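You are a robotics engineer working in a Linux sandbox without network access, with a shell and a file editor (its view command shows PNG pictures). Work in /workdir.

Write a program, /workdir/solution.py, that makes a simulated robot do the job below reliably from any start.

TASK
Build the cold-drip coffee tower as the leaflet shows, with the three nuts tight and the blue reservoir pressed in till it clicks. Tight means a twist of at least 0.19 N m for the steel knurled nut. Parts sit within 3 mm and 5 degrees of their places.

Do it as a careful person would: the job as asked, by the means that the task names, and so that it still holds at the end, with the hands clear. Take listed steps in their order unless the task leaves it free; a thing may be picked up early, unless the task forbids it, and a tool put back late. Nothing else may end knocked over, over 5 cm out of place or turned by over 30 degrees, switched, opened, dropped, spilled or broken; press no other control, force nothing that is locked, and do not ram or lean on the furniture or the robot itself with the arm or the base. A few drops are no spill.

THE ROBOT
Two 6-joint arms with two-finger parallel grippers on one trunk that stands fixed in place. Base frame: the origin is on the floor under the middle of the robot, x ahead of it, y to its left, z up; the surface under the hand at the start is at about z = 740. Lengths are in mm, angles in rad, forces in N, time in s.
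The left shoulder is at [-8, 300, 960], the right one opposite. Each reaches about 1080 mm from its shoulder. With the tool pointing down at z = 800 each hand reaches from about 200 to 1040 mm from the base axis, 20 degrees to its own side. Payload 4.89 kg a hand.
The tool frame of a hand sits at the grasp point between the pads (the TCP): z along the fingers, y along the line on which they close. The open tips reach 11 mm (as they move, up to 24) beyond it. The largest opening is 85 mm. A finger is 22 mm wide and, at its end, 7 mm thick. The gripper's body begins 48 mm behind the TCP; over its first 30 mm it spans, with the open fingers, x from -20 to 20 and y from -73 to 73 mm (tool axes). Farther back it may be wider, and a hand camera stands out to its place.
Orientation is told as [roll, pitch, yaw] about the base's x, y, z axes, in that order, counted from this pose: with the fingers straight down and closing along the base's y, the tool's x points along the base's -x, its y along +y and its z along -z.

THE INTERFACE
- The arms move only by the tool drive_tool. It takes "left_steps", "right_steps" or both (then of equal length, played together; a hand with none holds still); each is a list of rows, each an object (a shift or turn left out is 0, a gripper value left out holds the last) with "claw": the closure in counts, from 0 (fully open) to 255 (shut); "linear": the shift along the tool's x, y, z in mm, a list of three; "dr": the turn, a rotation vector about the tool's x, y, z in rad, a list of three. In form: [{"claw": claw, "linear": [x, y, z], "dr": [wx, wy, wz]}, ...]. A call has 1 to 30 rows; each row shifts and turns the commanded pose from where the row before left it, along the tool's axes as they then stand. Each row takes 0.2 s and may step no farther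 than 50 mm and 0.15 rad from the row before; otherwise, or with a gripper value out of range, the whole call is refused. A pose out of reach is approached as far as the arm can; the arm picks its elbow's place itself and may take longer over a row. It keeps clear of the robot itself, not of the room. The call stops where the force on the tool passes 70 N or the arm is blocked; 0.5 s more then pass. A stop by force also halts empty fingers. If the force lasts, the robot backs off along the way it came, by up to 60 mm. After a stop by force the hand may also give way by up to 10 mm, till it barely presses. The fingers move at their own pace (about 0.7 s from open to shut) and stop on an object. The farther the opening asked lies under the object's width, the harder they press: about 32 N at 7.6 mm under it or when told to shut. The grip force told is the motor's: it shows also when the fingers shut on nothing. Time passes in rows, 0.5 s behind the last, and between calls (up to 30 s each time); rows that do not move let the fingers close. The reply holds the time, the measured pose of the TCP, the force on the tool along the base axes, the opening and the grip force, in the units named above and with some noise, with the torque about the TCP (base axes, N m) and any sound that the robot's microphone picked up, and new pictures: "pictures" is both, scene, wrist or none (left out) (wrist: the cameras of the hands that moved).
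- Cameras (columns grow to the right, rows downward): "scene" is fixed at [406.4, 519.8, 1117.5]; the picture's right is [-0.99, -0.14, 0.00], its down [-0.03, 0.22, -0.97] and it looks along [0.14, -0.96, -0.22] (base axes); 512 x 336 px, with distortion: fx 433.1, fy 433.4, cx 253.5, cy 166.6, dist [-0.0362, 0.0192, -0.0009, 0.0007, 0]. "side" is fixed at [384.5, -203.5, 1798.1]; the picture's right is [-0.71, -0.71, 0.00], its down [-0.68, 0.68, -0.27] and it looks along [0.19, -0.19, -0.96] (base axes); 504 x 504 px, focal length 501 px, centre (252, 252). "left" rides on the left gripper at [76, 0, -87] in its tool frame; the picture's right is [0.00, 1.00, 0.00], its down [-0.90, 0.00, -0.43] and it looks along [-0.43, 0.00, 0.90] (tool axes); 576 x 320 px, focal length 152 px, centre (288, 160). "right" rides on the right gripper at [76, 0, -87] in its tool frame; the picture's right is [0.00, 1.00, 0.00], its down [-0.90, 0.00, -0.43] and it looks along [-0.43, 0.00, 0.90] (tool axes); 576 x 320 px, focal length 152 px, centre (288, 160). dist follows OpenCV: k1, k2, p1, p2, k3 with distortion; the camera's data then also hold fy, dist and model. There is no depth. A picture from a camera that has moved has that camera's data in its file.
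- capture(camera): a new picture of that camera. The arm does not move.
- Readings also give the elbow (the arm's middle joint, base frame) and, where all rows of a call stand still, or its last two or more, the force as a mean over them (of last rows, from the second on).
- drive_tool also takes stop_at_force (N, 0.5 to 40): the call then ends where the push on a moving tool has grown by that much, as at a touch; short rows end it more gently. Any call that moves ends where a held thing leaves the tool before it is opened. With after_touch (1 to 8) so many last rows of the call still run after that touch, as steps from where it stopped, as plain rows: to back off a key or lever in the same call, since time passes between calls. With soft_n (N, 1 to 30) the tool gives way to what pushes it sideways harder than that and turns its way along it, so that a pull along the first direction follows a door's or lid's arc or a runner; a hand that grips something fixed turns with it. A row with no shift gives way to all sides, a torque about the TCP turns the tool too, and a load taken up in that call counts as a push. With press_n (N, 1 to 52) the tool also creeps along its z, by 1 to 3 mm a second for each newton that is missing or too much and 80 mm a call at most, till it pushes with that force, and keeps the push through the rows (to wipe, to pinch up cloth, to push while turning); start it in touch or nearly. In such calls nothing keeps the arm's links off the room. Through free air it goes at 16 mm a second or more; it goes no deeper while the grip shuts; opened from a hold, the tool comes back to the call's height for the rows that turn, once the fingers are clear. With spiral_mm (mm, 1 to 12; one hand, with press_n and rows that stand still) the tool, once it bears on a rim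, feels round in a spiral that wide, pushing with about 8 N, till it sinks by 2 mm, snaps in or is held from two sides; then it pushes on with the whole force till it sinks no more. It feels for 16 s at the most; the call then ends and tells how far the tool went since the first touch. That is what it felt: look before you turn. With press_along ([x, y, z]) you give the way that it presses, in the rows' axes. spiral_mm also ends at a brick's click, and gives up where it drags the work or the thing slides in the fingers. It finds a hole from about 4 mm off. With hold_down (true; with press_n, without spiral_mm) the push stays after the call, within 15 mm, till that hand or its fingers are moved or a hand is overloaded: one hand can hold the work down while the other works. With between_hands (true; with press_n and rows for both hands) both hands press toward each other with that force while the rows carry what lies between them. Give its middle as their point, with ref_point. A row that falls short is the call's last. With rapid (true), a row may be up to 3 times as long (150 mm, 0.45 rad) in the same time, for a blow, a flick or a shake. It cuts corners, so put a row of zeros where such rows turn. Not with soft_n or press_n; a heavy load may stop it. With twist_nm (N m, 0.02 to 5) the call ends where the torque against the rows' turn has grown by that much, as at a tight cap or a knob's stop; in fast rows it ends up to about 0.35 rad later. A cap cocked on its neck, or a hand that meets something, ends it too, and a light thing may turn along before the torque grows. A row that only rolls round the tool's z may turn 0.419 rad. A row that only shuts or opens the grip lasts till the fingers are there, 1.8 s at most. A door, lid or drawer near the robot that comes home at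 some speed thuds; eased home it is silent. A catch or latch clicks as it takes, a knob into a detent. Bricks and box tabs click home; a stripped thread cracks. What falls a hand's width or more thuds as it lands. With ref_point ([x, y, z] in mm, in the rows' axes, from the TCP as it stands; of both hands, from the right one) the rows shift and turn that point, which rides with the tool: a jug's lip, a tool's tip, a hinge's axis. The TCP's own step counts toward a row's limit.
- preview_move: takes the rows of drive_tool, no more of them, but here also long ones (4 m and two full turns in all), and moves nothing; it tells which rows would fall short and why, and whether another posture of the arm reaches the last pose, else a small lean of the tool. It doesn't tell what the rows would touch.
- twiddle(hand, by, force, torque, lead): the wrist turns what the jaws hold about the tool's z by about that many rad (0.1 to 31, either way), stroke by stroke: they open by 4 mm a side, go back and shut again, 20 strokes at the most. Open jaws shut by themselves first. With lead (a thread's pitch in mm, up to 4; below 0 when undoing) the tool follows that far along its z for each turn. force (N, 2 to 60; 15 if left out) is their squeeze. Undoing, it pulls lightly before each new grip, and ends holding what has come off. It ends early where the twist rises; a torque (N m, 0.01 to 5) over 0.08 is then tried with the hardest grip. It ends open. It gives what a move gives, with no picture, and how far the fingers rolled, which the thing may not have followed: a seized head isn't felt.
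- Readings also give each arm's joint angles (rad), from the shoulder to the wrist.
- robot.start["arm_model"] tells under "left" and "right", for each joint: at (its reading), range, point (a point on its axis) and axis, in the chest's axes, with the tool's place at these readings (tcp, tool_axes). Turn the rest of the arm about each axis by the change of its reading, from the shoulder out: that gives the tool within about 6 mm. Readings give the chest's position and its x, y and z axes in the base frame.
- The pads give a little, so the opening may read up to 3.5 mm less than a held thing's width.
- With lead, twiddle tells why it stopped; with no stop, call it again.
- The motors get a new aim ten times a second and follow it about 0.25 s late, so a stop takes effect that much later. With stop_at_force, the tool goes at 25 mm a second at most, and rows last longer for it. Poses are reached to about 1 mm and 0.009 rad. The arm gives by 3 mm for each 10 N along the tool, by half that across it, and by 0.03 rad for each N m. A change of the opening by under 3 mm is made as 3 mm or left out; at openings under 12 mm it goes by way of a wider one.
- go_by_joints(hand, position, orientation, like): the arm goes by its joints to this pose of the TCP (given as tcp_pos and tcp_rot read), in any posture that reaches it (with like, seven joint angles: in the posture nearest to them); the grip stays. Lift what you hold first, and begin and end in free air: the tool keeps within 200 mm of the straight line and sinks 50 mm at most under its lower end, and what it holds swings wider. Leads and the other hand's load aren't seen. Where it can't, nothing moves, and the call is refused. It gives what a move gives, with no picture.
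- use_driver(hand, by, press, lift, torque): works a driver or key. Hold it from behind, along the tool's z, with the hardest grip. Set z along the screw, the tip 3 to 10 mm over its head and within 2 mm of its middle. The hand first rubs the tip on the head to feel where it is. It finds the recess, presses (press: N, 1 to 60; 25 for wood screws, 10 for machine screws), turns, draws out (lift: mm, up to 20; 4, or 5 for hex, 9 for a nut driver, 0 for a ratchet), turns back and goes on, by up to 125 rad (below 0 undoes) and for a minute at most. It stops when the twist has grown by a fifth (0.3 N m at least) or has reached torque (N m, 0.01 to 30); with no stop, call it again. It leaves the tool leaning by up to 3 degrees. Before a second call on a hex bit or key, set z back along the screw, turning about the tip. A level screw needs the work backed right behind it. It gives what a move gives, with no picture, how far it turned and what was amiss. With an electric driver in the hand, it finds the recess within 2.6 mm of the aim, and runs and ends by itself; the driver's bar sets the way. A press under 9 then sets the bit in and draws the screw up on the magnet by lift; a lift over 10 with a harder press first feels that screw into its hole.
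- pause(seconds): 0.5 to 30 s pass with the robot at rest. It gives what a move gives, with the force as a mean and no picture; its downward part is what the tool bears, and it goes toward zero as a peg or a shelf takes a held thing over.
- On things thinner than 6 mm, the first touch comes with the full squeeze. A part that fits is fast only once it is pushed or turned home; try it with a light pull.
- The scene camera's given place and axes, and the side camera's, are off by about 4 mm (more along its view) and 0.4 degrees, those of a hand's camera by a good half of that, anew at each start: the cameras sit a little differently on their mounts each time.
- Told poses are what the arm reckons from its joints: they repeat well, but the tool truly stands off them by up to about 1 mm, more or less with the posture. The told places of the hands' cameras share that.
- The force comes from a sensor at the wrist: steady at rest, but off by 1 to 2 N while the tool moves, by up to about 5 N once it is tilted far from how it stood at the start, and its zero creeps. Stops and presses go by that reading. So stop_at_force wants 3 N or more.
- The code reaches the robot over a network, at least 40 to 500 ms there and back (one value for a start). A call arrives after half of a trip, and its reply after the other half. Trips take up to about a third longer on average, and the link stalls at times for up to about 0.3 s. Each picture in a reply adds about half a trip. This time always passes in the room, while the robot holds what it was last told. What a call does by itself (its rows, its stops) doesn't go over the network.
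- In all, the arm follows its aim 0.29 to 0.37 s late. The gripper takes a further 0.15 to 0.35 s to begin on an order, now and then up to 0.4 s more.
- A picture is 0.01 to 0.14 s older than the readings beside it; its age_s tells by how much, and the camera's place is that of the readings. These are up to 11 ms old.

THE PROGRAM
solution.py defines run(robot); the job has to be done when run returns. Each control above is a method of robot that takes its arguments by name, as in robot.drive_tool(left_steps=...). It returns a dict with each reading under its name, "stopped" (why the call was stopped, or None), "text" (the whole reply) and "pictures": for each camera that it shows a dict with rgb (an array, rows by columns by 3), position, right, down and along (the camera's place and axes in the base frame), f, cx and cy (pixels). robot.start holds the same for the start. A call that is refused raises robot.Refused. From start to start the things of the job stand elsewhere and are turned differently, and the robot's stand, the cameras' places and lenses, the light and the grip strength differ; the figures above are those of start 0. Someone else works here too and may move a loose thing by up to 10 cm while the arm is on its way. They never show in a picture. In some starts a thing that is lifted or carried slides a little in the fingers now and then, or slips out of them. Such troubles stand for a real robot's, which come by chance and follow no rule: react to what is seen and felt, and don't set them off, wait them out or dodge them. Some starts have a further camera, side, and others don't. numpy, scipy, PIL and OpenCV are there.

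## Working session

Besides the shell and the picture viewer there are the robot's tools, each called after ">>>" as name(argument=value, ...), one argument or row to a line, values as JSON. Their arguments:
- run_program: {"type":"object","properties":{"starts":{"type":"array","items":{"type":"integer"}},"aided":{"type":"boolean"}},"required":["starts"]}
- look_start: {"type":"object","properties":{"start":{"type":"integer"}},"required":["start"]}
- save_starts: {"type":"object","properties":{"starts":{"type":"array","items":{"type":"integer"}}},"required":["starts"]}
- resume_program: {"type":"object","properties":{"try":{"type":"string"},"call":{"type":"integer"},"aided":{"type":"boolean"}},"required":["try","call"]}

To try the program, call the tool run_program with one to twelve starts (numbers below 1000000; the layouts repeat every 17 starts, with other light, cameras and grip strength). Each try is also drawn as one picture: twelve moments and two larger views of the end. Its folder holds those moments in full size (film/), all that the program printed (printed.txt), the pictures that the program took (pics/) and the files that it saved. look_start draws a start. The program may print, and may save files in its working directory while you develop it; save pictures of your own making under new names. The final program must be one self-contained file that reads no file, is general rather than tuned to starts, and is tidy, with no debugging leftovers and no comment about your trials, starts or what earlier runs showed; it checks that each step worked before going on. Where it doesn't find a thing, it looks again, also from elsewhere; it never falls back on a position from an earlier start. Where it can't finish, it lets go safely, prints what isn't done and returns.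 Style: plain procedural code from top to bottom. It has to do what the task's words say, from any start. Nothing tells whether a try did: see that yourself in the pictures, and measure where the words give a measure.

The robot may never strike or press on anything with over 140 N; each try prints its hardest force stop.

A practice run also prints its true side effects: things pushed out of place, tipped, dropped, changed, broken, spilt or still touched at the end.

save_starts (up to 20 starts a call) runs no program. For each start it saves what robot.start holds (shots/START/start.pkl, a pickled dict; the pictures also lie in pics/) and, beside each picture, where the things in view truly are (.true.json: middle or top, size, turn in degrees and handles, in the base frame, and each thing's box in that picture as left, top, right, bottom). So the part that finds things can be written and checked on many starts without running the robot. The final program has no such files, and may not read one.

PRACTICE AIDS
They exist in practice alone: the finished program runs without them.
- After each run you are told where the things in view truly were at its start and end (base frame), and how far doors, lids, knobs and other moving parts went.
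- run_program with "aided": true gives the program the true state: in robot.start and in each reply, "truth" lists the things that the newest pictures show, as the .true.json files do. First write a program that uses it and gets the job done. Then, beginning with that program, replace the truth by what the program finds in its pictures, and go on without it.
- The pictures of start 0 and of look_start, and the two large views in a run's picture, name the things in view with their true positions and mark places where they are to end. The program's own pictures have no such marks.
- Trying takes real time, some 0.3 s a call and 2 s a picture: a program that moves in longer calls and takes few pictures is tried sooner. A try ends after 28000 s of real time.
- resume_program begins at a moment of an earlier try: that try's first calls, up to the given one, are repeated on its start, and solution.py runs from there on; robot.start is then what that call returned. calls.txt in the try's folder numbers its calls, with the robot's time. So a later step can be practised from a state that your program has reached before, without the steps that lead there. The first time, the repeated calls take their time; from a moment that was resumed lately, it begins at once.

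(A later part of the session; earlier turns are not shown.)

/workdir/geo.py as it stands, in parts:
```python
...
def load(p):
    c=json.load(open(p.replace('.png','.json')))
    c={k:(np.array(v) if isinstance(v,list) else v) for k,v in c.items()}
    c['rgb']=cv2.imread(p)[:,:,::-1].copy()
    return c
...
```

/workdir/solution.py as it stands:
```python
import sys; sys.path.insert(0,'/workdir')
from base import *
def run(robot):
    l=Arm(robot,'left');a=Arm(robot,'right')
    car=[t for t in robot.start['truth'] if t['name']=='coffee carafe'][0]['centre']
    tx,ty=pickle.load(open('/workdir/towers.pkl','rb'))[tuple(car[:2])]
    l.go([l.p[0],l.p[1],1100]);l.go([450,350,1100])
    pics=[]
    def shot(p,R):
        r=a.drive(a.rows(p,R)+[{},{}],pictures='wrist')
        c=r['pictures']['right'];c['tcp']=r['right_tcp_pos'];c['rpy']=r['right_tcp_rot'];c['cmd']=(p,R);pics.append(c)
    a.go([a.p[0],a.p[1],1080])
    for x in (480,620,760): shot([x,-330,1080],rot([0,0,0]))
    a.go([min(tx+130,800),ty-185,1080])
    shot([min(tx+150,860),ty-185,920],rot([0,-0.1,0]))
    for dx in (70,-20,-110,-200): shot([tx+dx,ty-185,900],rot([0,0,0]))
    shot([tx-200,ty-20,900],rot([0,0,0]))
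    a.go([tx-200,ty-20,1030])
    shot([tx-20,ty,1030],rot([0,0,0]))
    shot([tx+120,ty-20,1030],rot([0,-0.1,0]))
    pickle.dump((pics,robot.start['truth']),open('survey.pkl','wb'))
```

View /workdir/v/a.png

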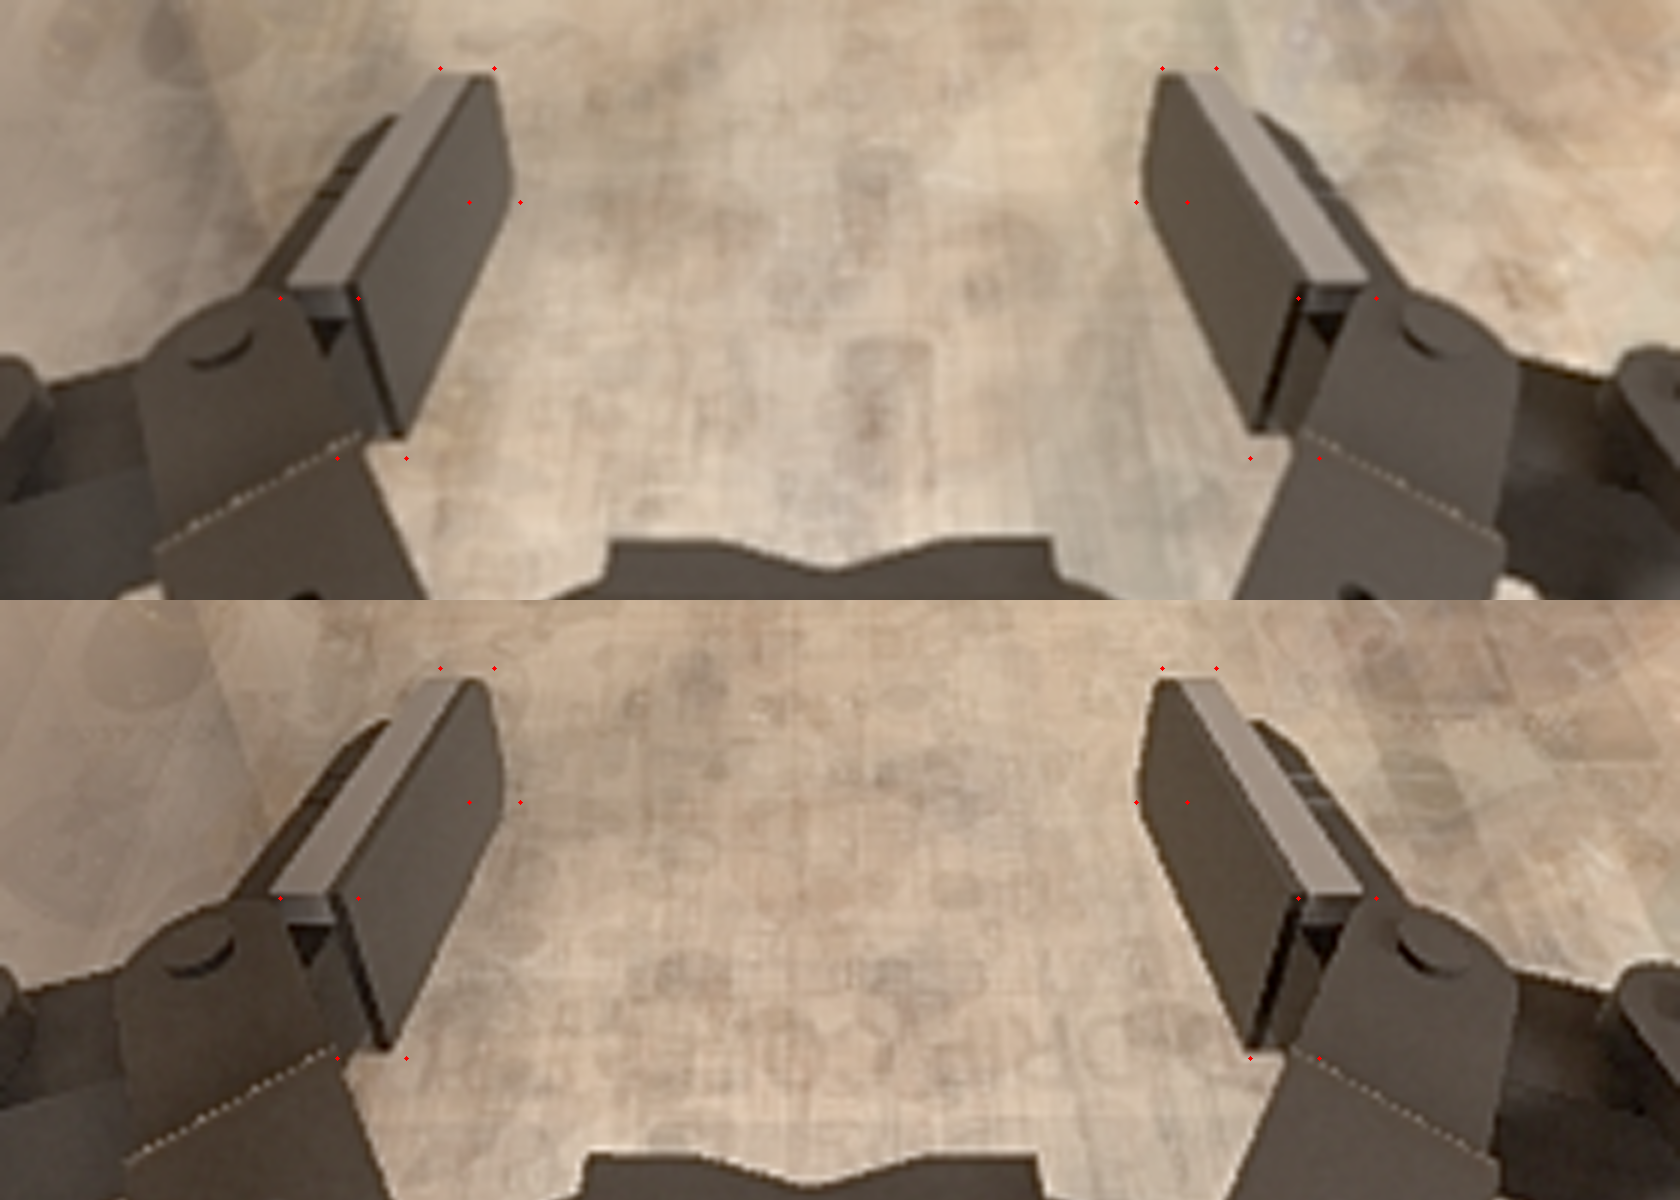

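```bash
cd /workdir; python3 -c "
from geo import *
import pickle
pics,tr=pickle.load(open(f'data/survey0.pkl','rb'))
a=np.mean([c['rgb'][:,:,::-1] for c in pics],0)[170:320,280:540]
a=cv2.resize((255*(a/200)**.6).clip(0,255).astype(np.uint8),None,fx=6,fy=6,interpolation=cv2.INTER_CUBIC)
for u in range(280,540,10):
  for v in range(170,320,10): cv2.circle(a,((u-280)*6,(v-170)*6),1,(0,255,0),-1)
  cv2.putText(a,str(u),((u-280)*6-10,12),0,.4,(0,0,255),1)
for v in range(180,320,10): cv2.putText(a,str(v),(0,(v-170)*6+4),0,.4,(0,0,255),1)
cv2.imwrite('v/a.png',a)
"
```

```text
(no output)
```

View /workdir/v/a.png

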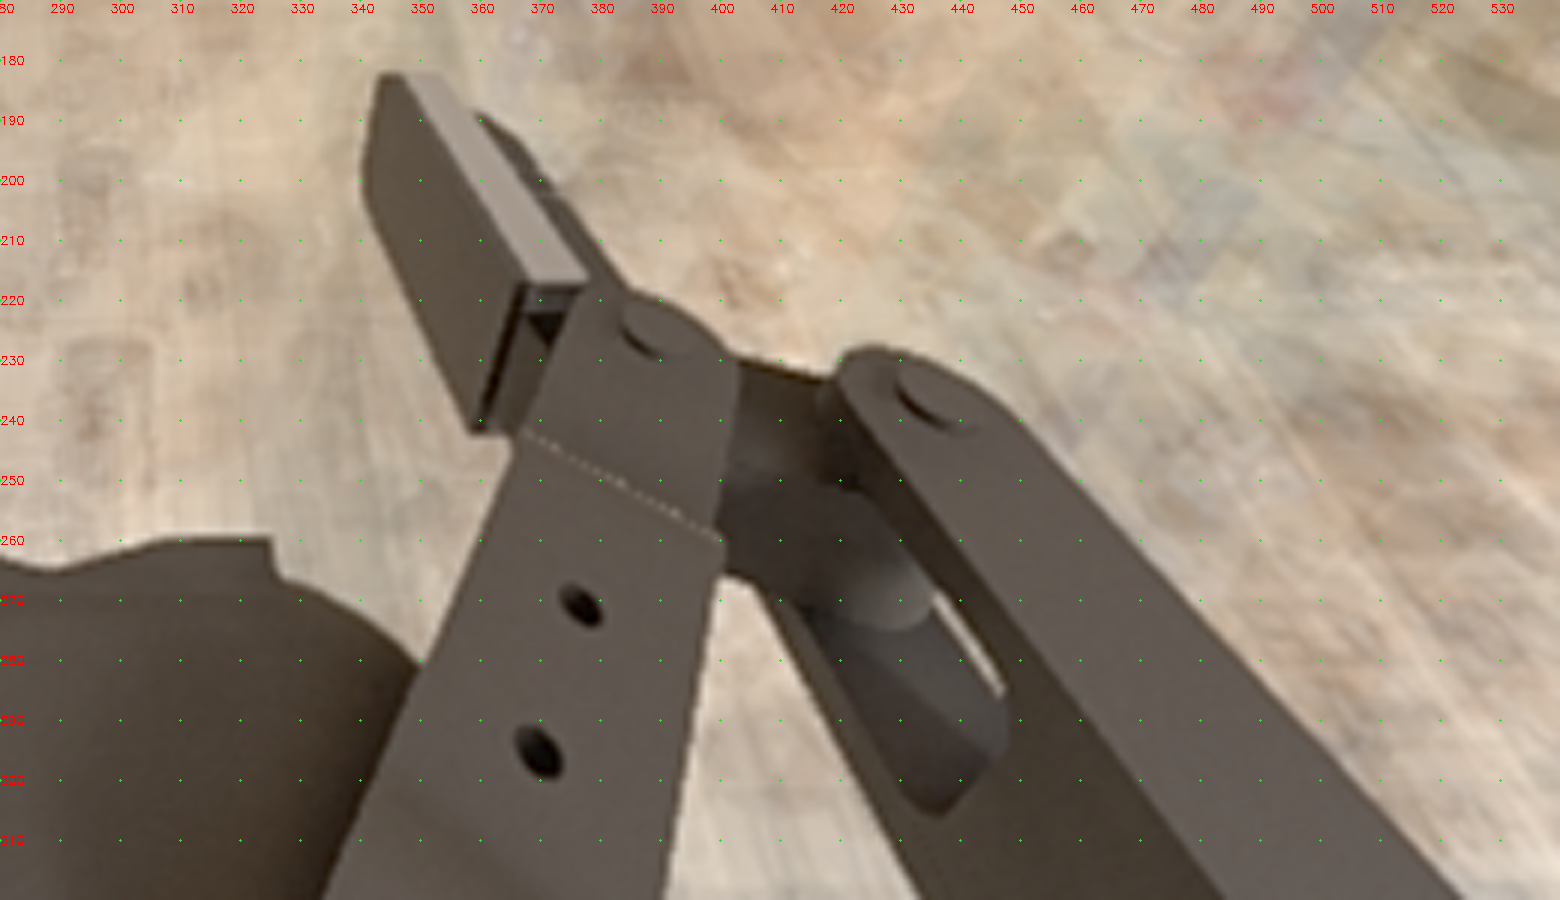

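```bash
cd /workdir; cat > ba.py <<'E'
import numpy as np, cv2, pickle
from scipy.spatial.transform import Rotation as Rot
from scipy.optimize import least_squares
np.set_printoptions(precision=2,suppress=True,linewidth=200)
sift=cv2.SIFT_create(contrastThreshold=0.015,enable_precise_upscale=True)
out={}
for s in range(17):
    pics,tr=pickle.load(open(f'data/survey{s}.pkl','rb'))
    mean=np.max([c['rgb'].mean(2) for c in pics],0)
    m=cv2.erode((mean>95).astype(np.uint8),np.ones((9,9)))
    F=[sift.detectAndCompute(cv2.cvtColor(c['rgb'],cv2.COLOR_RGB2GRAY),m) for c in pics]
    P=[]
    for i in range(len(pics)):
        for j in range(i):
            if np.linalg.norm(pics[i]['position']-pics[j]['position'])>260: continue
            for a,b in cv2.BFMatcher().knnMatch(F[i][1],F[j][1],k=2):
                if a.distance<0.7*b.distance: P.append((i,j,*F[i][0][a.queryIdx].pt,*F[j][0][a.trainIdx].pt))
    P=np.array(P);I=P[:,0].astype(int);J=P[:,1].astype(int)
    Rc=np.array([np.stack([c['right'],c['down'],c['along']],1) for c in pics]);C=np.array([c['position'] for c in pics])
    def res(x):
        D=Rot.from_rotvec(x[:3]/1000).as_matrix();f=151.9+x[3]
        a=np.c_[(P[:,2:4]+.5-[288,160])/f,np.ones(len(P))];b=np.c_[(P[:,4:6]+.5-[288,160])/f,np.ones(len(P))]
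        Ri=Rc[I]@D;Rj=Rc[J]@D
        A=np.einsum('nij,nj->ni',Ri,a);B=np.einsum('nij,nj->ni',Rj,b);t=C[I]-C[J]
        na=np.einsum('nji,nj->ni',Ri,np.cross(t,B))[:,:2];nb=np.einsum('nji,nj->ni',Rj,np.cross(t,A))[:,:2]
        return f*(A*np.cross(t,B)).sum(1)/np.sqrt((na**2).sum(1)+(nb**2).sum(1))
    r=least_squares(lambda x:res(np.r_[x,0]),np.zeros(3),loss='cauchy',f_scale=.3)
    r2=least_squares(res,np.zeros(4),loss='cauchy',f_scale=.3)
    print(s,len(P),r.x,np.median(abs(r.fun)).round(3),r2.x);out[s]=r.x
print(np.mean(list(out.values()),0),np.std(list(out.values()),0))
pickle.dump(out,open('ba.pkl','wb'))
E
python3 ba.py
```

```text
0 2367 [-3.58  6.04  2.15] 0.237 [-3.57  6.45  2.12  0.15]
1 1812 [-1.77  1.85  1.98] 0.352 [-1.6   1.24  1.98 -0.28]
2 2579 [-0.62 -2.73 -0.28] 0.267 [-0.71 -2.36 -0.25  0.16]
3 2193 [8.06 0.91 0.6 ] 0.32 [ 8.09  0.3   0.62 -0.35]
4 1441 [ 2.32 -3.16  1.  ] 0.362 [ 2.53 -3.45  0.98 -0.17]
5 2115 [-0.43  0.11 -3.62] 0.301 [-0.28 -0.83 -3.63 -0.38]
6 2263 [-0.17  1.16  2.53] 0.226 [-0.15  0.59  2.5  -0.25]
7 2157 [ 3.12 -1.5  -0.68] 0.213 [ 3.11 -1.57 -0.68 -0.02]
8 2238 [-6.2  -4.23  2.72] 0.267 [-6.04 -4.71  2.76 -0.35]
9 1934 [ 0.13  3.49 -1.58] 0.321 [ 0.29  3.21 -1.63 -0.16]
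10 2217 [ 2.88 -0.38  1.78] 0.321 [ 3.15 -1.25  1.63 -0.41]
11 1924 [2.35 1.88 0.82] 0.295 [2.35 2.04 0.83 0.08]
12 1893 [-2.44 -6.94 -1.96] 0.281 [-2.44 -6.9  -1.96  0.02]
13 1437 [ 2.1  -1.36 -0.98] 0.267 [ 2.04 -1.14 -0.89  0.09]
14 2029 [ 2.9   5.02 -2.35] 0.279 [ 3.15  4.43 -2.5  -0.26]
15 2559 [ 1.08 -2.9  -0.11] 0.238 [ 1.06 -3.17 -0.12 -0.13]
16 1760 [-3.92 -4.72 -6.6 ] 0.325 [-3.91 -4.27 -6.5   0.22]
[ 0.34 -0.44 -0.27] [3.27 3.41 2.38]
```

```bash
cd /workdir; cat > fing.py <<'E'
import numpy as np, cv2, pickle
from scipy.spatial.transform import Rotation as Rot
from scipy.optimize import least_squares
from scipy.ndimage import map_coordinates, gaussian_filter
np.set_printoptions(precision=2,suppress=True,linewidth=200)
M=np.array([[0,-0.9029,-0.4298],[1,0,0],[0,-0.4298,0.9029]]);C0=np.array([75.75,0,-87.1]);F=151.9
def proj(P,d):
    R=M@Rot.from_rotvec(d[3:6]/1000).as_matrix();q=(P-C0-d[:3])@R
    return q[...,:2]/q[...,2:]*F+[288,160]
ba=pickle.load(open('ba.pkl','rb'))
# dark side is on the left of travel (image coordinates) for the right half
L=[((342.3,207),(357.3,239),0,-11),((342.8,185.5),(340.9,197),1,42.6),((323,259.6),(310,259.6),2,-50),((364.3,247),(352,276),0,17),((391.5,308),(398.5,270),0,17),
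   ((408,272),(427,308),0,-12),((505,302.3),(453,243.5),0,13),((415,232.5),(405,230),0,7),((382.5,215.3),(375.5,204.7),0,7)]
d0=np.r_[0,0,-1,ba[0]]
def lift(uv,ax,val):
    R=M@Rot.from_rotvec(d0[3:]/1000).as_matrix();r=R@np.r_[(np.array(uv)-[288,160])/F,1];c=C0+d0[:3]
    return c+r*(val-c[ax])/r[ax]
E=np.array([[lift(a,ax,v),lift(b,ax,v)] for a,b,ax,v in L]);E0=E.copy()
def pts(E):
    B=np.concatenate([E,(E*[1,-1,1])[:,::-1]]);t=np.linspace(0,1,7)[None,:,None]
    return B[:,:1]*(1-t)+B[:,1:]*t
def normals(uv):
    t=uv[:,-1]-uv[:,0];t/=np.linalg.norm(t,axis=1)[:,None];return np.stack([-t[:,1],t[:,0]],1)[:,None]
def measure(g,E,d,rng):
    uv=proj(pts(E),d);n=normals(uv);s=np.arange(-rng,rng+.01,.1)
    q=uv[:,:,None]+n[:,:,None]*s[:,None]-.5
    p=map_coordinates(g,[q[...,1],q[...,0]],order=3,mode='nearest')
    gr=np.gradient(p,axis=-1)/(p+20)**.0
    return uv+n*s[gr.argmax(-1)][...,None]
G=[]
for s in range(17):
    pics,tr=pickle.load(open(f'data/survey{s}.pkl','rb'))
    G.append(gaussian_filter(np.mean([c['rgb'].mean(2) for c in pics],0),.7))
def res1(E,d,Q):
    uv=proj(pts(E),d);n=normals(uv);return (((Q-uv[:,:1])*n).sum(-1)-d[6]).ravel()
SD=np.array([2,2,2,3,3,3,.3])
def fit1(g,E):
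    d=np.zeros(7)
    for rng in (12,4,2):
        Q=measure(g,E,d,rng)
        d=least_squares(lambda x:np.r_[res1(E,x,Q)/.25,x/SD],d,loss='soft_l1').x
    return d,Q
for it in range(3):
    D,Qs=zip(*[fit1(g,E) for g in G]);D=np.array(D)
    def res(x):
        e=x[:54].reshape(9,2,3);D=x[54:].reshape(17,7)
        r=[res1(e,D[s],Qs[s])/.25 for s in range(17)]+[(D[s,3:6]-ba[s])/.7 for s in range(17)]+[(D[:,:3]/2).ravel(),D[:,6]/.2,(e-E0).ravel()/3]
        r+=[(e[0,:,0]+11)/.1,(e[0,:,1]-42.6)/.1,(e[1,:,1]-42.6)/.1,[(e[1,0,2]-e[1,1,2])/.1]]
        return np.concatenate(r)
    r=least_squares(res,np.r_[E.ravel(),D.ravel()],loss='soft_l1');E=r.x[:54].reshape(9,2,3);DJ=r.x[54:].reshape(17,7)
    print(np.median(abs(r.fun[:17*126]))*.25)
print(E.reshape(9,6));print(DJ.mean(0),DJ.std(0))
D=np.array([fit1(g,E)[0] for g in G]);print(np.c_[DJ,D-DJ]);print((D[:,3:6]-np.array([ba[s] for s in range(17)])).std(0))
print(np.array([res1(E,DJ[s],Qs[s]).reshape(18,7).mean(1) for s in range(17)]).mean(0))
pickle.dump((E,DJ),open('fing.pkl','wb'))
E
python3 fing.py
```

```text
0.07727658340382652
0.07067424579651722
0.06758630712670963
[[-10.98  42.63   5.12 -10.99  42.6  -23.32]
 [  7.56  42.63  10.5   -2.41  42.55  10.51]
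 [  9.55  14.59 -48.52   9.45   9.29 -48.47]
 [ 13.56  30.9  -47.43  13.54  21.9  -57.98]
 [ 17.61  30.31 -66.42  16.98  39.16 -56.14]
 [-11.13  61.29 -42.07 -13.68  61.04 -56.12]
 [ 11.62  70.99 -64.24  11.81  73.43 -43.65]
 [  7.02  66.78 -33.76   6.81  62.68 -32.06]
 [  7.02  55.71 -21.23   6.78  55.9  -12.2 ]]
[-0.58 -0.11 -0.09  0.37 -0.48 -0.09 -0.04] [1.75 1.04 2.63 3.26 2.96 2.07 0.14]
[[-1.19 -0.45 -0.68 -3.3   5.28  2.47 -0.05 -0.05  0.06 -0.07  1.14 -0.68  0.04  0.01]
 [ 2.01  0.12 -4.65 -1.73  2.09  1.08  0.07 -0.03 -0.03 -0.04  0.49  0.14 -0.31  0.  ]
 [ 0.37 -1.44  0.63 -0.64  0.36  2.48 -0.25 -0.01 -0.06 -0.    0.13  0.71  0.05 -0.  ]
 [ 1.2   0.48 -2.94  7.87  0.22 -2.41 -0.29  0.07  0.03  0.1  -1.47 -0.42 -0.19 -0.01]
 [-1.42  1.33  0.12  2.18 -2.98  0.53  0.07  0.03 -0.03  0.05 -0.69  0.13 -0.23 -0.  ]
 [ 0.29  1.18 -2.01 -0.77 -1.42 -0.62 -0.02  0.03  0.07  0.05 -0.8  -0.59  0.26 -0.  ]
 [-0.05 -0.84 -1.38  0.01  0.4   2.71 -0.21 -0.02  0.04 -0.03  0.36 -0.45  0.04 -0.  ]
 [-1.85  1.68 -0.57  2.82 -1.26 -1.1   0.03  0.04 -0.03  0.06 -0.95  0.29 -0.11 -0.  ]
 [ 1.01 -0.04 -0.77 -5.85 -4.35  2.59 -0.32 -0.09 -0.01 -0.13  2.08  0.07  0.04  0.  ]
 [-0.8  -1.21  3.05 -0.24  0.17  0.06  0.01  0.03  0.08  0.05 -0.77 -0.68  0.27 -0.01]
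 [-0.32  0.2  -1.5   4.04  0.05  1.53  0.01 -0.08 -0.06 -0.11  1.73  0.49 -0.12  0.  ]
 [ 0.41  0.77  3.22  2.13  2.08 -0.84  0.07  0.02 -0.03  0.05 -0.74  0.16 -0.28 -0.  ]
 [-2.19 -0.11 -1.74 -2.76 -6.85 -1.45  0.02  0.03 -0.    0.04 -0.68  0.09  0.1   0.  ]
 [-4.99 -0.02  5.78  2.04 -0.67 -0.5   0.19  0.05 -0.05  0.08 -1.25  0.53 -0.08 -0.  ]
 [-0.19  0.18 -2.88  2.99  4.54 -4.18  0.04  0.02  0.02  0.03 -0.41 -0.45 -0.22  0.  ]
 [ 1.27 -2.38  1.31  1.41 -2.38 -0.02 -0.06 -0.05 -0.03 -0.07  1.09  0.42  0.23  0.  ]
 [-3.44 -1.28  3.42 -3.98 -3.36 -3.84  0.11 -0.01 -0.05 -0.01  0.18  0.66  0.17 -0.  ]]
[1.33 1.69 1.75]
[-0.02  0.   -0.    0.1   0.05 -0.   -0.04 -0.02 -0.04  0.02 -0.01 -0.01  0.01 -0.02  0.07  0.    0.01  0.04]
```

```bash
cd /workdir; mkdir -p src
cat > src/00_head.py <<'E'
"""Builds the cold-drip coffee tower with the right arm, guided by its wrist camera and force sensor."""
import cv2
import numpy as np
from scipy.ndimage import gaussian_filter, map_coordinates, maximum_filter
from scipy.optimize import least_squares
from scipy.spatial.transform import Rotation

UP = np.array([0.0, 0.0, 1.0])
TABLE = 740.0
POINTING_DOWN = np.diag([-1.0, 1.0, -1.0])


class Trouble(Exception):
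    """A step did not work out."""


# ---------------------------------------------------------------- frames

def frame(position=(0, 0, 0), axes=None):
    result = np.eye(4)
    result[:3, 3] = position
    if axes is not None:
        result[:3, :3] = axes
    return result


def turn(vector):
    return Rotation.from_rotvec(vector).as_matrix()


def turn_vector(axes):
    return Rotation.from_matrix(axes).as_rotvec()


def unit(vector):
    return vector / np.maximum(np.linalg.norm(vector, axis=-1, keepdims=True), 1e-9)


def carry(pose, points):
    """Takes points from a pose's own frame to the outer frame."""
    return np.asarray(points, float) @ pose[:3, :3].T + pose[:3, 3]


def shifted(pose, shift):
    return frame(pose[:3, 3] + shift, pose[:3, :3])


def spun(pose, degrees):
    """The pose turned about its own z."""
    return pose @ frame(axes=turn(np.radians(degrees) * UP))


def tool_axes(yaw, lean):
    """Fingers down and turned by yaw; a positive lean (degrees) lowers the camera's side."""
    return turn(np.radians(yaw) * UP) @ turn([0, -np.radians(lean), 0]) @ POINTING_DOWN


def axes_along(axis):
    """The least turn that takes z to this axis."""
    cross = np.cross(UP, unit(axis))
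    if np.linalg.norm(cross) < 1e-6:
        return np.eye(3) if axis[2] > 0 else np.diag([1.0, -1.0, -1.0])
    return turn(unit(cross) * np.arctan2(np.linalg.norm(cross), unit(axis)[2]))


def between(start, end, share):
    return frame(start[:3, 3] + share * (end[:3, 3] - start[:3, 3]),
                 start[:3, :3] @ turn(share * turn_vector(start[:3, :3].T @ end[:3, :3])))


def apart(one, other):
    """Distance in mm and angle in rad between two poses."""
    return np.linalg.norm(one[:3, 3] - other[:3, 3]), np.linalg.norm(turn_vector(one[:3, :3].T @ other[:3, :3]))


def line(start, end, step=12.0, angle=0.08):
    """Poses along the straight way from start to end, without the start."""
    distance, rotation = apart(start, end)
    count = int(np.ceil(max(distance / step, rotation / angle, 1e-6)))
    return [between(start, end, (k + 1) / count) for k in range(count)]


E
cat > src/10_arm.py <<'E'
# ---------------------------------------------------------------- the arm's shape and reach

SHOULDER = np.array([60.0, -420.0, 960.0])
UPPER_ARM, FOREARM, WRIST_SIDE, WRIST_LINK, HAND = 425.0, 392.0, 134.0, 100.0, 242.0
JOINT_LOW = np.array([-2.6, -1.5, 0.3, -1.05, 0.25, -2.98])
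JOINT_HIGH = np.array([1.5, 1.85, 2.72, 4.6, 2.89, 2.98])


def joints_for(poses):
    """The right arm's six joint angles for each tool pose; NaN where it is out of reach."""
    poses = np.reshape(poses, (-1, 4, 4))
    x, z = poses[:, :3, 0], poses[:, :3, 2]
    wrist = poses[:, :3, 3] - HAND * z - SHOULDER
    with np.errstate(invalid="ignore"):
        pan = np.arctan2(wrist[:, 1], wrist[:, 0]) - np.arcsin(WRIST_SIDE / np.hypot(wrist[:, 0], wrist[:, 1]))
        out = np.stack([np.cos(pan), np.sin(pan), 0 * pan], 1)
        side = np.cross(UP, out)
        link = unit(np.cross(z, side))
        end = wrist - WRIST_LINK * link
        reach, height = (end * out).sum(1), end[:, 2]
        elbow = np.arccos((reach ** 2 + height ** 2 - UPPER_ARM ** 2 - FOREARM ** 2) / (2 * UPPER_ARM * FOREARM))
        lift = np.arctan2(reach, height) - np.arctan2(FOREARM * np.sin(elbow), UPPER_ARM + FOREARM * np.cos(elbow))
        pitch = lift + elbow - np.arctan2(-link[:, 2], (link * out).sum(1))
        swing = np.arccos((z * side).sum(1))
        roll = np.arctan2((x * np.cross(link, z)).sum(1), -(x * link).sum(1))
        joints = np.stack([pan, lift, elbow, pitch, swing, roll], 1)
        good = ((joints >= JOINT_LOW) & (joints <= JOINT_HIGH)).all(1) & ((wrist * out).sum(1) > 90) & (reach > 60)
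    joints[~good] = np.nan
    return joints


def arm_points(joints):
    """Elbow, forearm's end, the wrist's two bends, the arm's sideways axis and the tool poses for rows of angles."""
    pan, lift, elbow, pitch, swing, roll = np.reshape(joints, (-1, 6)).T[:, :, None]
    out = np.concatenate([np.cos(pan), np.sin(pan), 0 * pan], 1)
    side = np.cross(UP, out)
    bend = SHOULDER + 7 * side + UPPER_ARM * (np.sin(lift) * out + np.cos(lift) * UP)
    end = bend + FOREARM * (np.sin(lift + elbow) * out + np.cos(lift + elbow) * UP)
    link = np.cos(lift + elbow - pitch) * out - np.sin(lift + elbow - pitch) * UP
    knuckle = end + (WRIST_SIDE - 7) * side
    wrist = knuckle + WRIST_LINK * link
    z = np.sin(swing) * np.cross(side, link) + np.cos(swing) * side
    x = -np.cos(roll) * link + np.sin(roll) * np.cross(link, z)
    poses = np.tile(np.eye(4), (len(x), 1, 1))
    poses[:, :3] = np.stack([x, np.cross(z, x), z, wrist + HAND * z], 2)
    return bend, end, knuckle, wrist, side, poses


def arm_balls(joints):
    """Balls (x, y, z, radius) that cover the arm's links with a margin."""
    bend, end, knuckle, wrist, side, poses = arm_points(joints)
    link, z = unit(wrist - knuckle), poses[:, :3, 2]
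    rods = [(bend, bend + 140 * side, 72, 3), (bend, end, 52, 12), (end - 20 * side, knuckle, 52, 6),
            (knuckle - 10 * link, wrist + 10 * link, 52, 5), (wrist - 20 * z, wrist + 60 * z, 48, 4)]
    balls = [np.c_[a + share * (b - a), np.full(len(a), radius)]
             for a, b, radius, count in rods for share in np.linspace(0, 1, count)]
    return np.stack(balls, 1)


def finger_tip(opening):
    """How far the finger tips reach beyond the TCP."""
    return np.sqrt(57.15 ** 2 - (opening / 2 - 5.5) ** 2) - 32.9


def box_balls(low, high, radius, step):
    """Balls along the faces of a box, inside it."""
    ticks = [np.linspace(a + radius, b - radius, int(np.ceil(max(b - a - 2 * radius, 0) / step)) + 1)
             for a, b in zip(low, high)]
    grid = np.stack(np.meshgrid(*ticks, indexing="ij"), -1).reshape(-1, 3)
    grid = grid[((grid == grid.min(0)) | (grid == grid.max(0))).any(1)]
    return np.c_[grid, np.full(len(grid), radius)]


def link_balls(start, end, half_width):
    """Balls for a flat finger link that runs between two (y, z) points."""
    count = int(np.hypot(*np.subtract(end, start)) / 6) + 2
    return np.array([[x, y, z, 7.0] for y, z in np.linspace(start, end, count) for x in (6 - half_width, half_width - 6)])


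def hand_balls(opening):
    """Balls that cover the gripper and its camera, in the tool frame."""
    pad, tip = opening / 2, finger_tip(opening)
    crank = 0.8 * (1 - opening / 85) - 0.12
    knuckle, heel = (pad + 7.7, tip - 47), (pad + 28, tip - 53)
    crank_end = (31 + 32 * np.cos(crank), -86 + 32 * np.sin(crank))
    finger = np.concatenate([
        box_balls((-11, pad, tip - 37.5), (11, pad + 7.4, tip), 1.0, 5.5),
        box_balls((-8, pad + 7.5, tip - 44), (8, pad + 13.5, tip - 4.5), 3.0, 6),
        link_balls(knuckle, heel, 14), link_balls(heel, crank_end, 14), link_balls(crank_end, (31, -86), 8),
        link_balls(knuckle, (13.2, -80), 17), link_balls((13.2, -72), (13.2, -80), 20),
        link_balls((0, -56), (15, -56), 12), link_balls((15, -56), (36, -85), 12)])
    camera = box_balls((-15, -15, -15), (15, 15, 15), 4.0, 8)
    camera[:, :3] = camera[:, :3] @ turn([0, -0.444, 0]).T + [82.5, 0, -101]
    ring = [[31 * np.cos(a), 31 * np.sin(a), z, 9.0] for a in np.linspace(0, 2 * np.pi, 20, False) for z in (-110, -122)]
    trunk = [[0, 0, z, 41.0] for z in (-142, -155, -170)]
    stalk = [[x, 0, -147 + 0.47 * x, 8.0] for x in (42, 50, 58, 66)]
    return np.concatenate([finger, finger * [1, -1, 1, 1], camera, ring, trunk, stalk,
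                           box_balls((-55, -18, -126), (-29, 18, -86), 3.0, 7)])


def block(pose, half_sizes):
    return {"round": False, "pose": pose, "half": np.array(half_sizes, float)}


def drum(pose, radius, low, high):
    return {"round": True, "pose": pose @ frame([0, 0, (low + high) / 2]),
            "half": np.array([radius, radius, (high - low) / 2])}


def distance_to(solid, points):
    local = np.abs((points - solid["pose"][:3, 3]) @ solid["pose"][:3, :3])
    if solid["round"]:
        over = np.stack([np.hypot(local[..., 0], local[..., 1]), local[..., 2]], -1) - solid["half"][1:]
    else:
        over = local - solid["half"]
    return np.linalg.norm(np.maximum(over, 0), axis=-1) + np.minimum(over.max(-1), 0)


def clearance(poses, balls, solids, enough=25.0):
    """For each tool pose, the least room between the solids and the arm with these balls on its tool."""
    poses = np.reshape(poses, (-1, 4, 4))
    joints = joints_for(poses)
    good = ~np.isnan(joints[:, 0])
    result = np.full(len(poses), -99.0)
    if not good.any():
        return result
    poses, arm = poses[good], arm_balls(joints[good])
    hand = balls[:, :3] @ poses[:, :3, :3].transpose(0, 2, 1) + poses[:, None, :3, 3]
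    middle = (balls[:, :3].min(0) + balls[:, :3].max(0)) / 2
    size = (np.linalg.norm(balls[:, :3] - middle, axis=1) + balls[:, 3]).max()
    middles = poses[:, :3, :3] @ middle + poses[:, :3, 3]
    room = np.full(len(poses), enough)
    for solid in solids:
        room = np.minimum(room, (distance_to(solid, arm[..., :3]) - arm[..., 3]).min(1))
        near = (distance_to(solid, middles) - size < room) & (room > -15)
        if near.any():
            room[near] = np.minimum(room[near], (distance_to(solid, hand[near]) - balls[:, 3]).min(1))
    result[good] = room
    return result


E
cat > src/20_move.py <<'E'
# ---------------------------------------------------------------- moving

def tool_pose(reply, hand="right"):
    return frame(reply[hand + "_tcp_pos"],
                 Rotation.from_euler("xyz", reply[hand + "_tcp_rot"]).as_matrix() @ POINTING_DOWN)


def here(job):
    return tool_pose(job["reply"])


def force(job):
    return np.array(job["reply"].get("right_mean force", job["reply"]["right_force"]), float)


def gap(job):
    return job["reply"]["right_finger_gap"]


def claw_for(opening):
    return int(np.clip(round(255 * (1 - opening / 85)), 0, 255))


def rows_through(start, poses):
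    rows = []
    for pose in poses:
        step = np.linalg.inv(start) @ pose
        rows.append({"linear": step[:3, 3].tolist(), "dr": turn_vector(step[:3, :3]).tolist()})
        start = pose
    return rows


def drive(job, rows, **options):
    """Plays rows on the right arm, in as many calls as they need, and tells why they were stopped, if they were."""
    for first in range(0, len(rows), 30):
        last = first + 30 >= len(rows)
        chosen = {name: value for name, value in options.items() if last or name != "pictures"}
        job["reply"] = job["robot"].drive_tool(right_steps=rows[first:first + 30], **chosen)
        if job["reply"]["stopped"]:
            break
    return job["reply"]["stopped"]


def follow(job, poses, rest=0, **options):
    """Goes through the poses in free air."""
    stopped = drive(job, rows_through(here(job), poses) + [{}] * rest, **options)
    if stopped:
        raise Trouble(stopped)


def move(job, goal, step=45.0, rest=0, **options):
    follow(job, line(here(job), goal, step, 0.14), rest, **options)


def settle(job, goal, within=0.4):
    """Corrects what is left over between the measured pose and the goal."""
    for _ in range(3):
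        distance, angle = apart(here(job), goal)
        if distance < within and angle < within / 80:
            break
        move(job, goal, 10, rest=1)


def set_opening(job, opening):
    drive(job, [{"claw": claw_for(opening)}])


def joint_line(start, end):
    """Poses, a row apart, along which all joints turn evenly from start to end."""
    first, last = joints_for([start, end])
    if np.isnan(first + last).any():
        return None
    fine = arm_points(np.linspace(first, last, 21))[-1]
    steps = np.array([apart(a, b) for a, b in zip(fine, fine[1:])])
    count = int(np.ceil(20 * max((steps / [42, 0.135]).max(), 1e-6)))
    return list(arm_points(np.linspace(first, last, count + 1))[-1][1:-1]) + [end]


E
cat > mk <<'E'
#!/bin/bash
# usage: ./mk [dev_main.py]  -> solution.py ; always also lib.py
cd /workdir; cat src/*.py > lib.py
if [ -n "$1" ]; then cat lib.py "$1" > solution.py; else cp lib.py solution.py; fi
python3 -m py_compile solution.py
E
chmod +x mk; ./mk; python3 -c "
from lib import *
import pickle,time
np.set_printoptions(precision=3,suppress=True)
for s in (0,5):
    d=pickle.load(open(f'shots/{s}/start.pkl','rb'));T=tool_pose(d);q=joints_for(T);print(q,d['right_joint angles'],apart(arm_points(q)[-1][0],T))
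T=frame([936.8,-548.1,882.9],tool_axes(0,43.2));print(joints_for(T),len(hand_balls(50)),finger_tip(85.2),finger_tip(0),finger_tip(57))
print(clearance(T,hand_balls(85),[block(frame([500,-799,900]),[900,100,900])]))
"

```

```text
[[-0.552 -0.309  2.055  1.748  1.572 -0.552]] [-0.553, -0.309, 0.0, 2.056, 1.747, 1.571, -0.553] (np.float64(1.6077746776921858e-13), np.float64(2.3187019358546144e-16))
[[-0.309 -0.389  2.223  1.836  1.57  -0.309]] [-0.309, -0.389, 0.0, 2.224, 1.836, 1.571, -0.309] (np.float64(1.2710574864626038e-13), np.float64(1.3010348566766598e-16))
[[-0.365  0.871  1.359  2.951  1.324 -0.271]] 605 10.570823548674575 23.984729936952327 19.417516187219746
[-11.614]
```

```bash
cd /workdir && ls && cat mk && cat src/00_head.py
```

```text
__pycache__
ba.pkl
ba.py
base.py
data
fing.pkl
fing.py
geo.py
kin.py
lib.py
mk
pics
runs
shots
solution.py
src
start0
towers.pkl
towers.py
tr.py
v
#!/bin/bash
# usage: ./mk [dev_main.py]  -> solution.py ; always also lib.py
cd /workdir; cat src/*.py > lib.py
if [ -n "$1" ]; then cat lib.py "$1" > solution.py; else cp lib.py solution.py; fi
python3 -m py_compile solution.py
"""Builds the cold-drip coffee tower with the right arm, guided by its wrist camera and force sensor."""
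import cv2
import numpy as np
from scipy.ndimage import gaussian_filter, map_coordinates, maximum_filter
from scipy.optimize import least_squares
from scipy.spatial.transform import Rotation

UP = np.array([0.0, 0.0, 1.0])
TABLE = 740.0
POINTING_DOWN = np.diag([-1.0, 1.0, -1.0])


class Trouble(Exception):
    """A step did not work out."""


# ---------------------------------------------------------------- frames

def frame(position=(0, 0, 0), axes=None):
    result = np.eye(4)
    result[:3, 3] = position
    if axes is not None:
        result[:3, :3] = axes
    return result


def turn(vector):
    return Rotation.from_rotvec(vector).as_matrix()


def turn_vector(axes):
    return Rotation.from_matrix(axes).as_rotvec()


def unit(vector):
    return vector / np.maximum(np.linalg.norm(vector, axis=-1, keepdims=True), 1e-9)


def carry(pose, points):
    """Takes points from a pose's own frame to the outer frame."""
    return np.asarray(points, float) @ pose[:3, :3].T + pose[:3, 3]


def shifted(pose, shift):
    return frame(pose[:3, 3] + shift, pose[:3, :3])


def spun(pose, degrees):
    """The pose turned about its own z."""
    return pose @ frame(axes=turn(np.radians(degrees) * UP))


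def tool_axes(yaw, lean):
    """Fingers down and turned by yaw; a positive lean (degrees) lowers the camera's side."""
    return turn(np.radians(yaw) * UP) @ turn([0, -np.radians(lean), 0]) @ POINTING_DOWN


def axes_along(axis):
    """The least turn that takes z to this axis."""
    cross = np.cross(UP, unit(axis))
    if np.linalg.norm(cross) < 1e-6:
        return np.eye(3) if axis[2] > 0 else np.diag([1.0, -1.0, -1.0])
    return turn(unit(cross) * np.arctan2(np.linalg.norm(cross), unit(axis)[2]))


def between(start, end, share):
    return frame(start[:3, 3] + share * (end[:3, 3] - start[:3, 3]),
                 start[:3, :3] @ turn(share * turn_vector(start[:3, :3].T @ end[:3, :3])))


def apart(one, other):
    """Distance in mm and angle in rad between two poses."""
    return np.linalg.norm(one[:3, 3] - other[:3, 3]), np.linalg.norm(turn_vector(one[:3, :3].T @ other[:3, :3]))


def line(start, end, step=12.0, angle=0.08):
    """Poses along the straight way from start to end, without the start."""
    distance, rotation = apart(start, end)
    count = int(np.ceil(max(distance / step, rotation / angle, 1e-6)))
    return [between(start, end, (k + 1) / count) for k in range(count)]
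```

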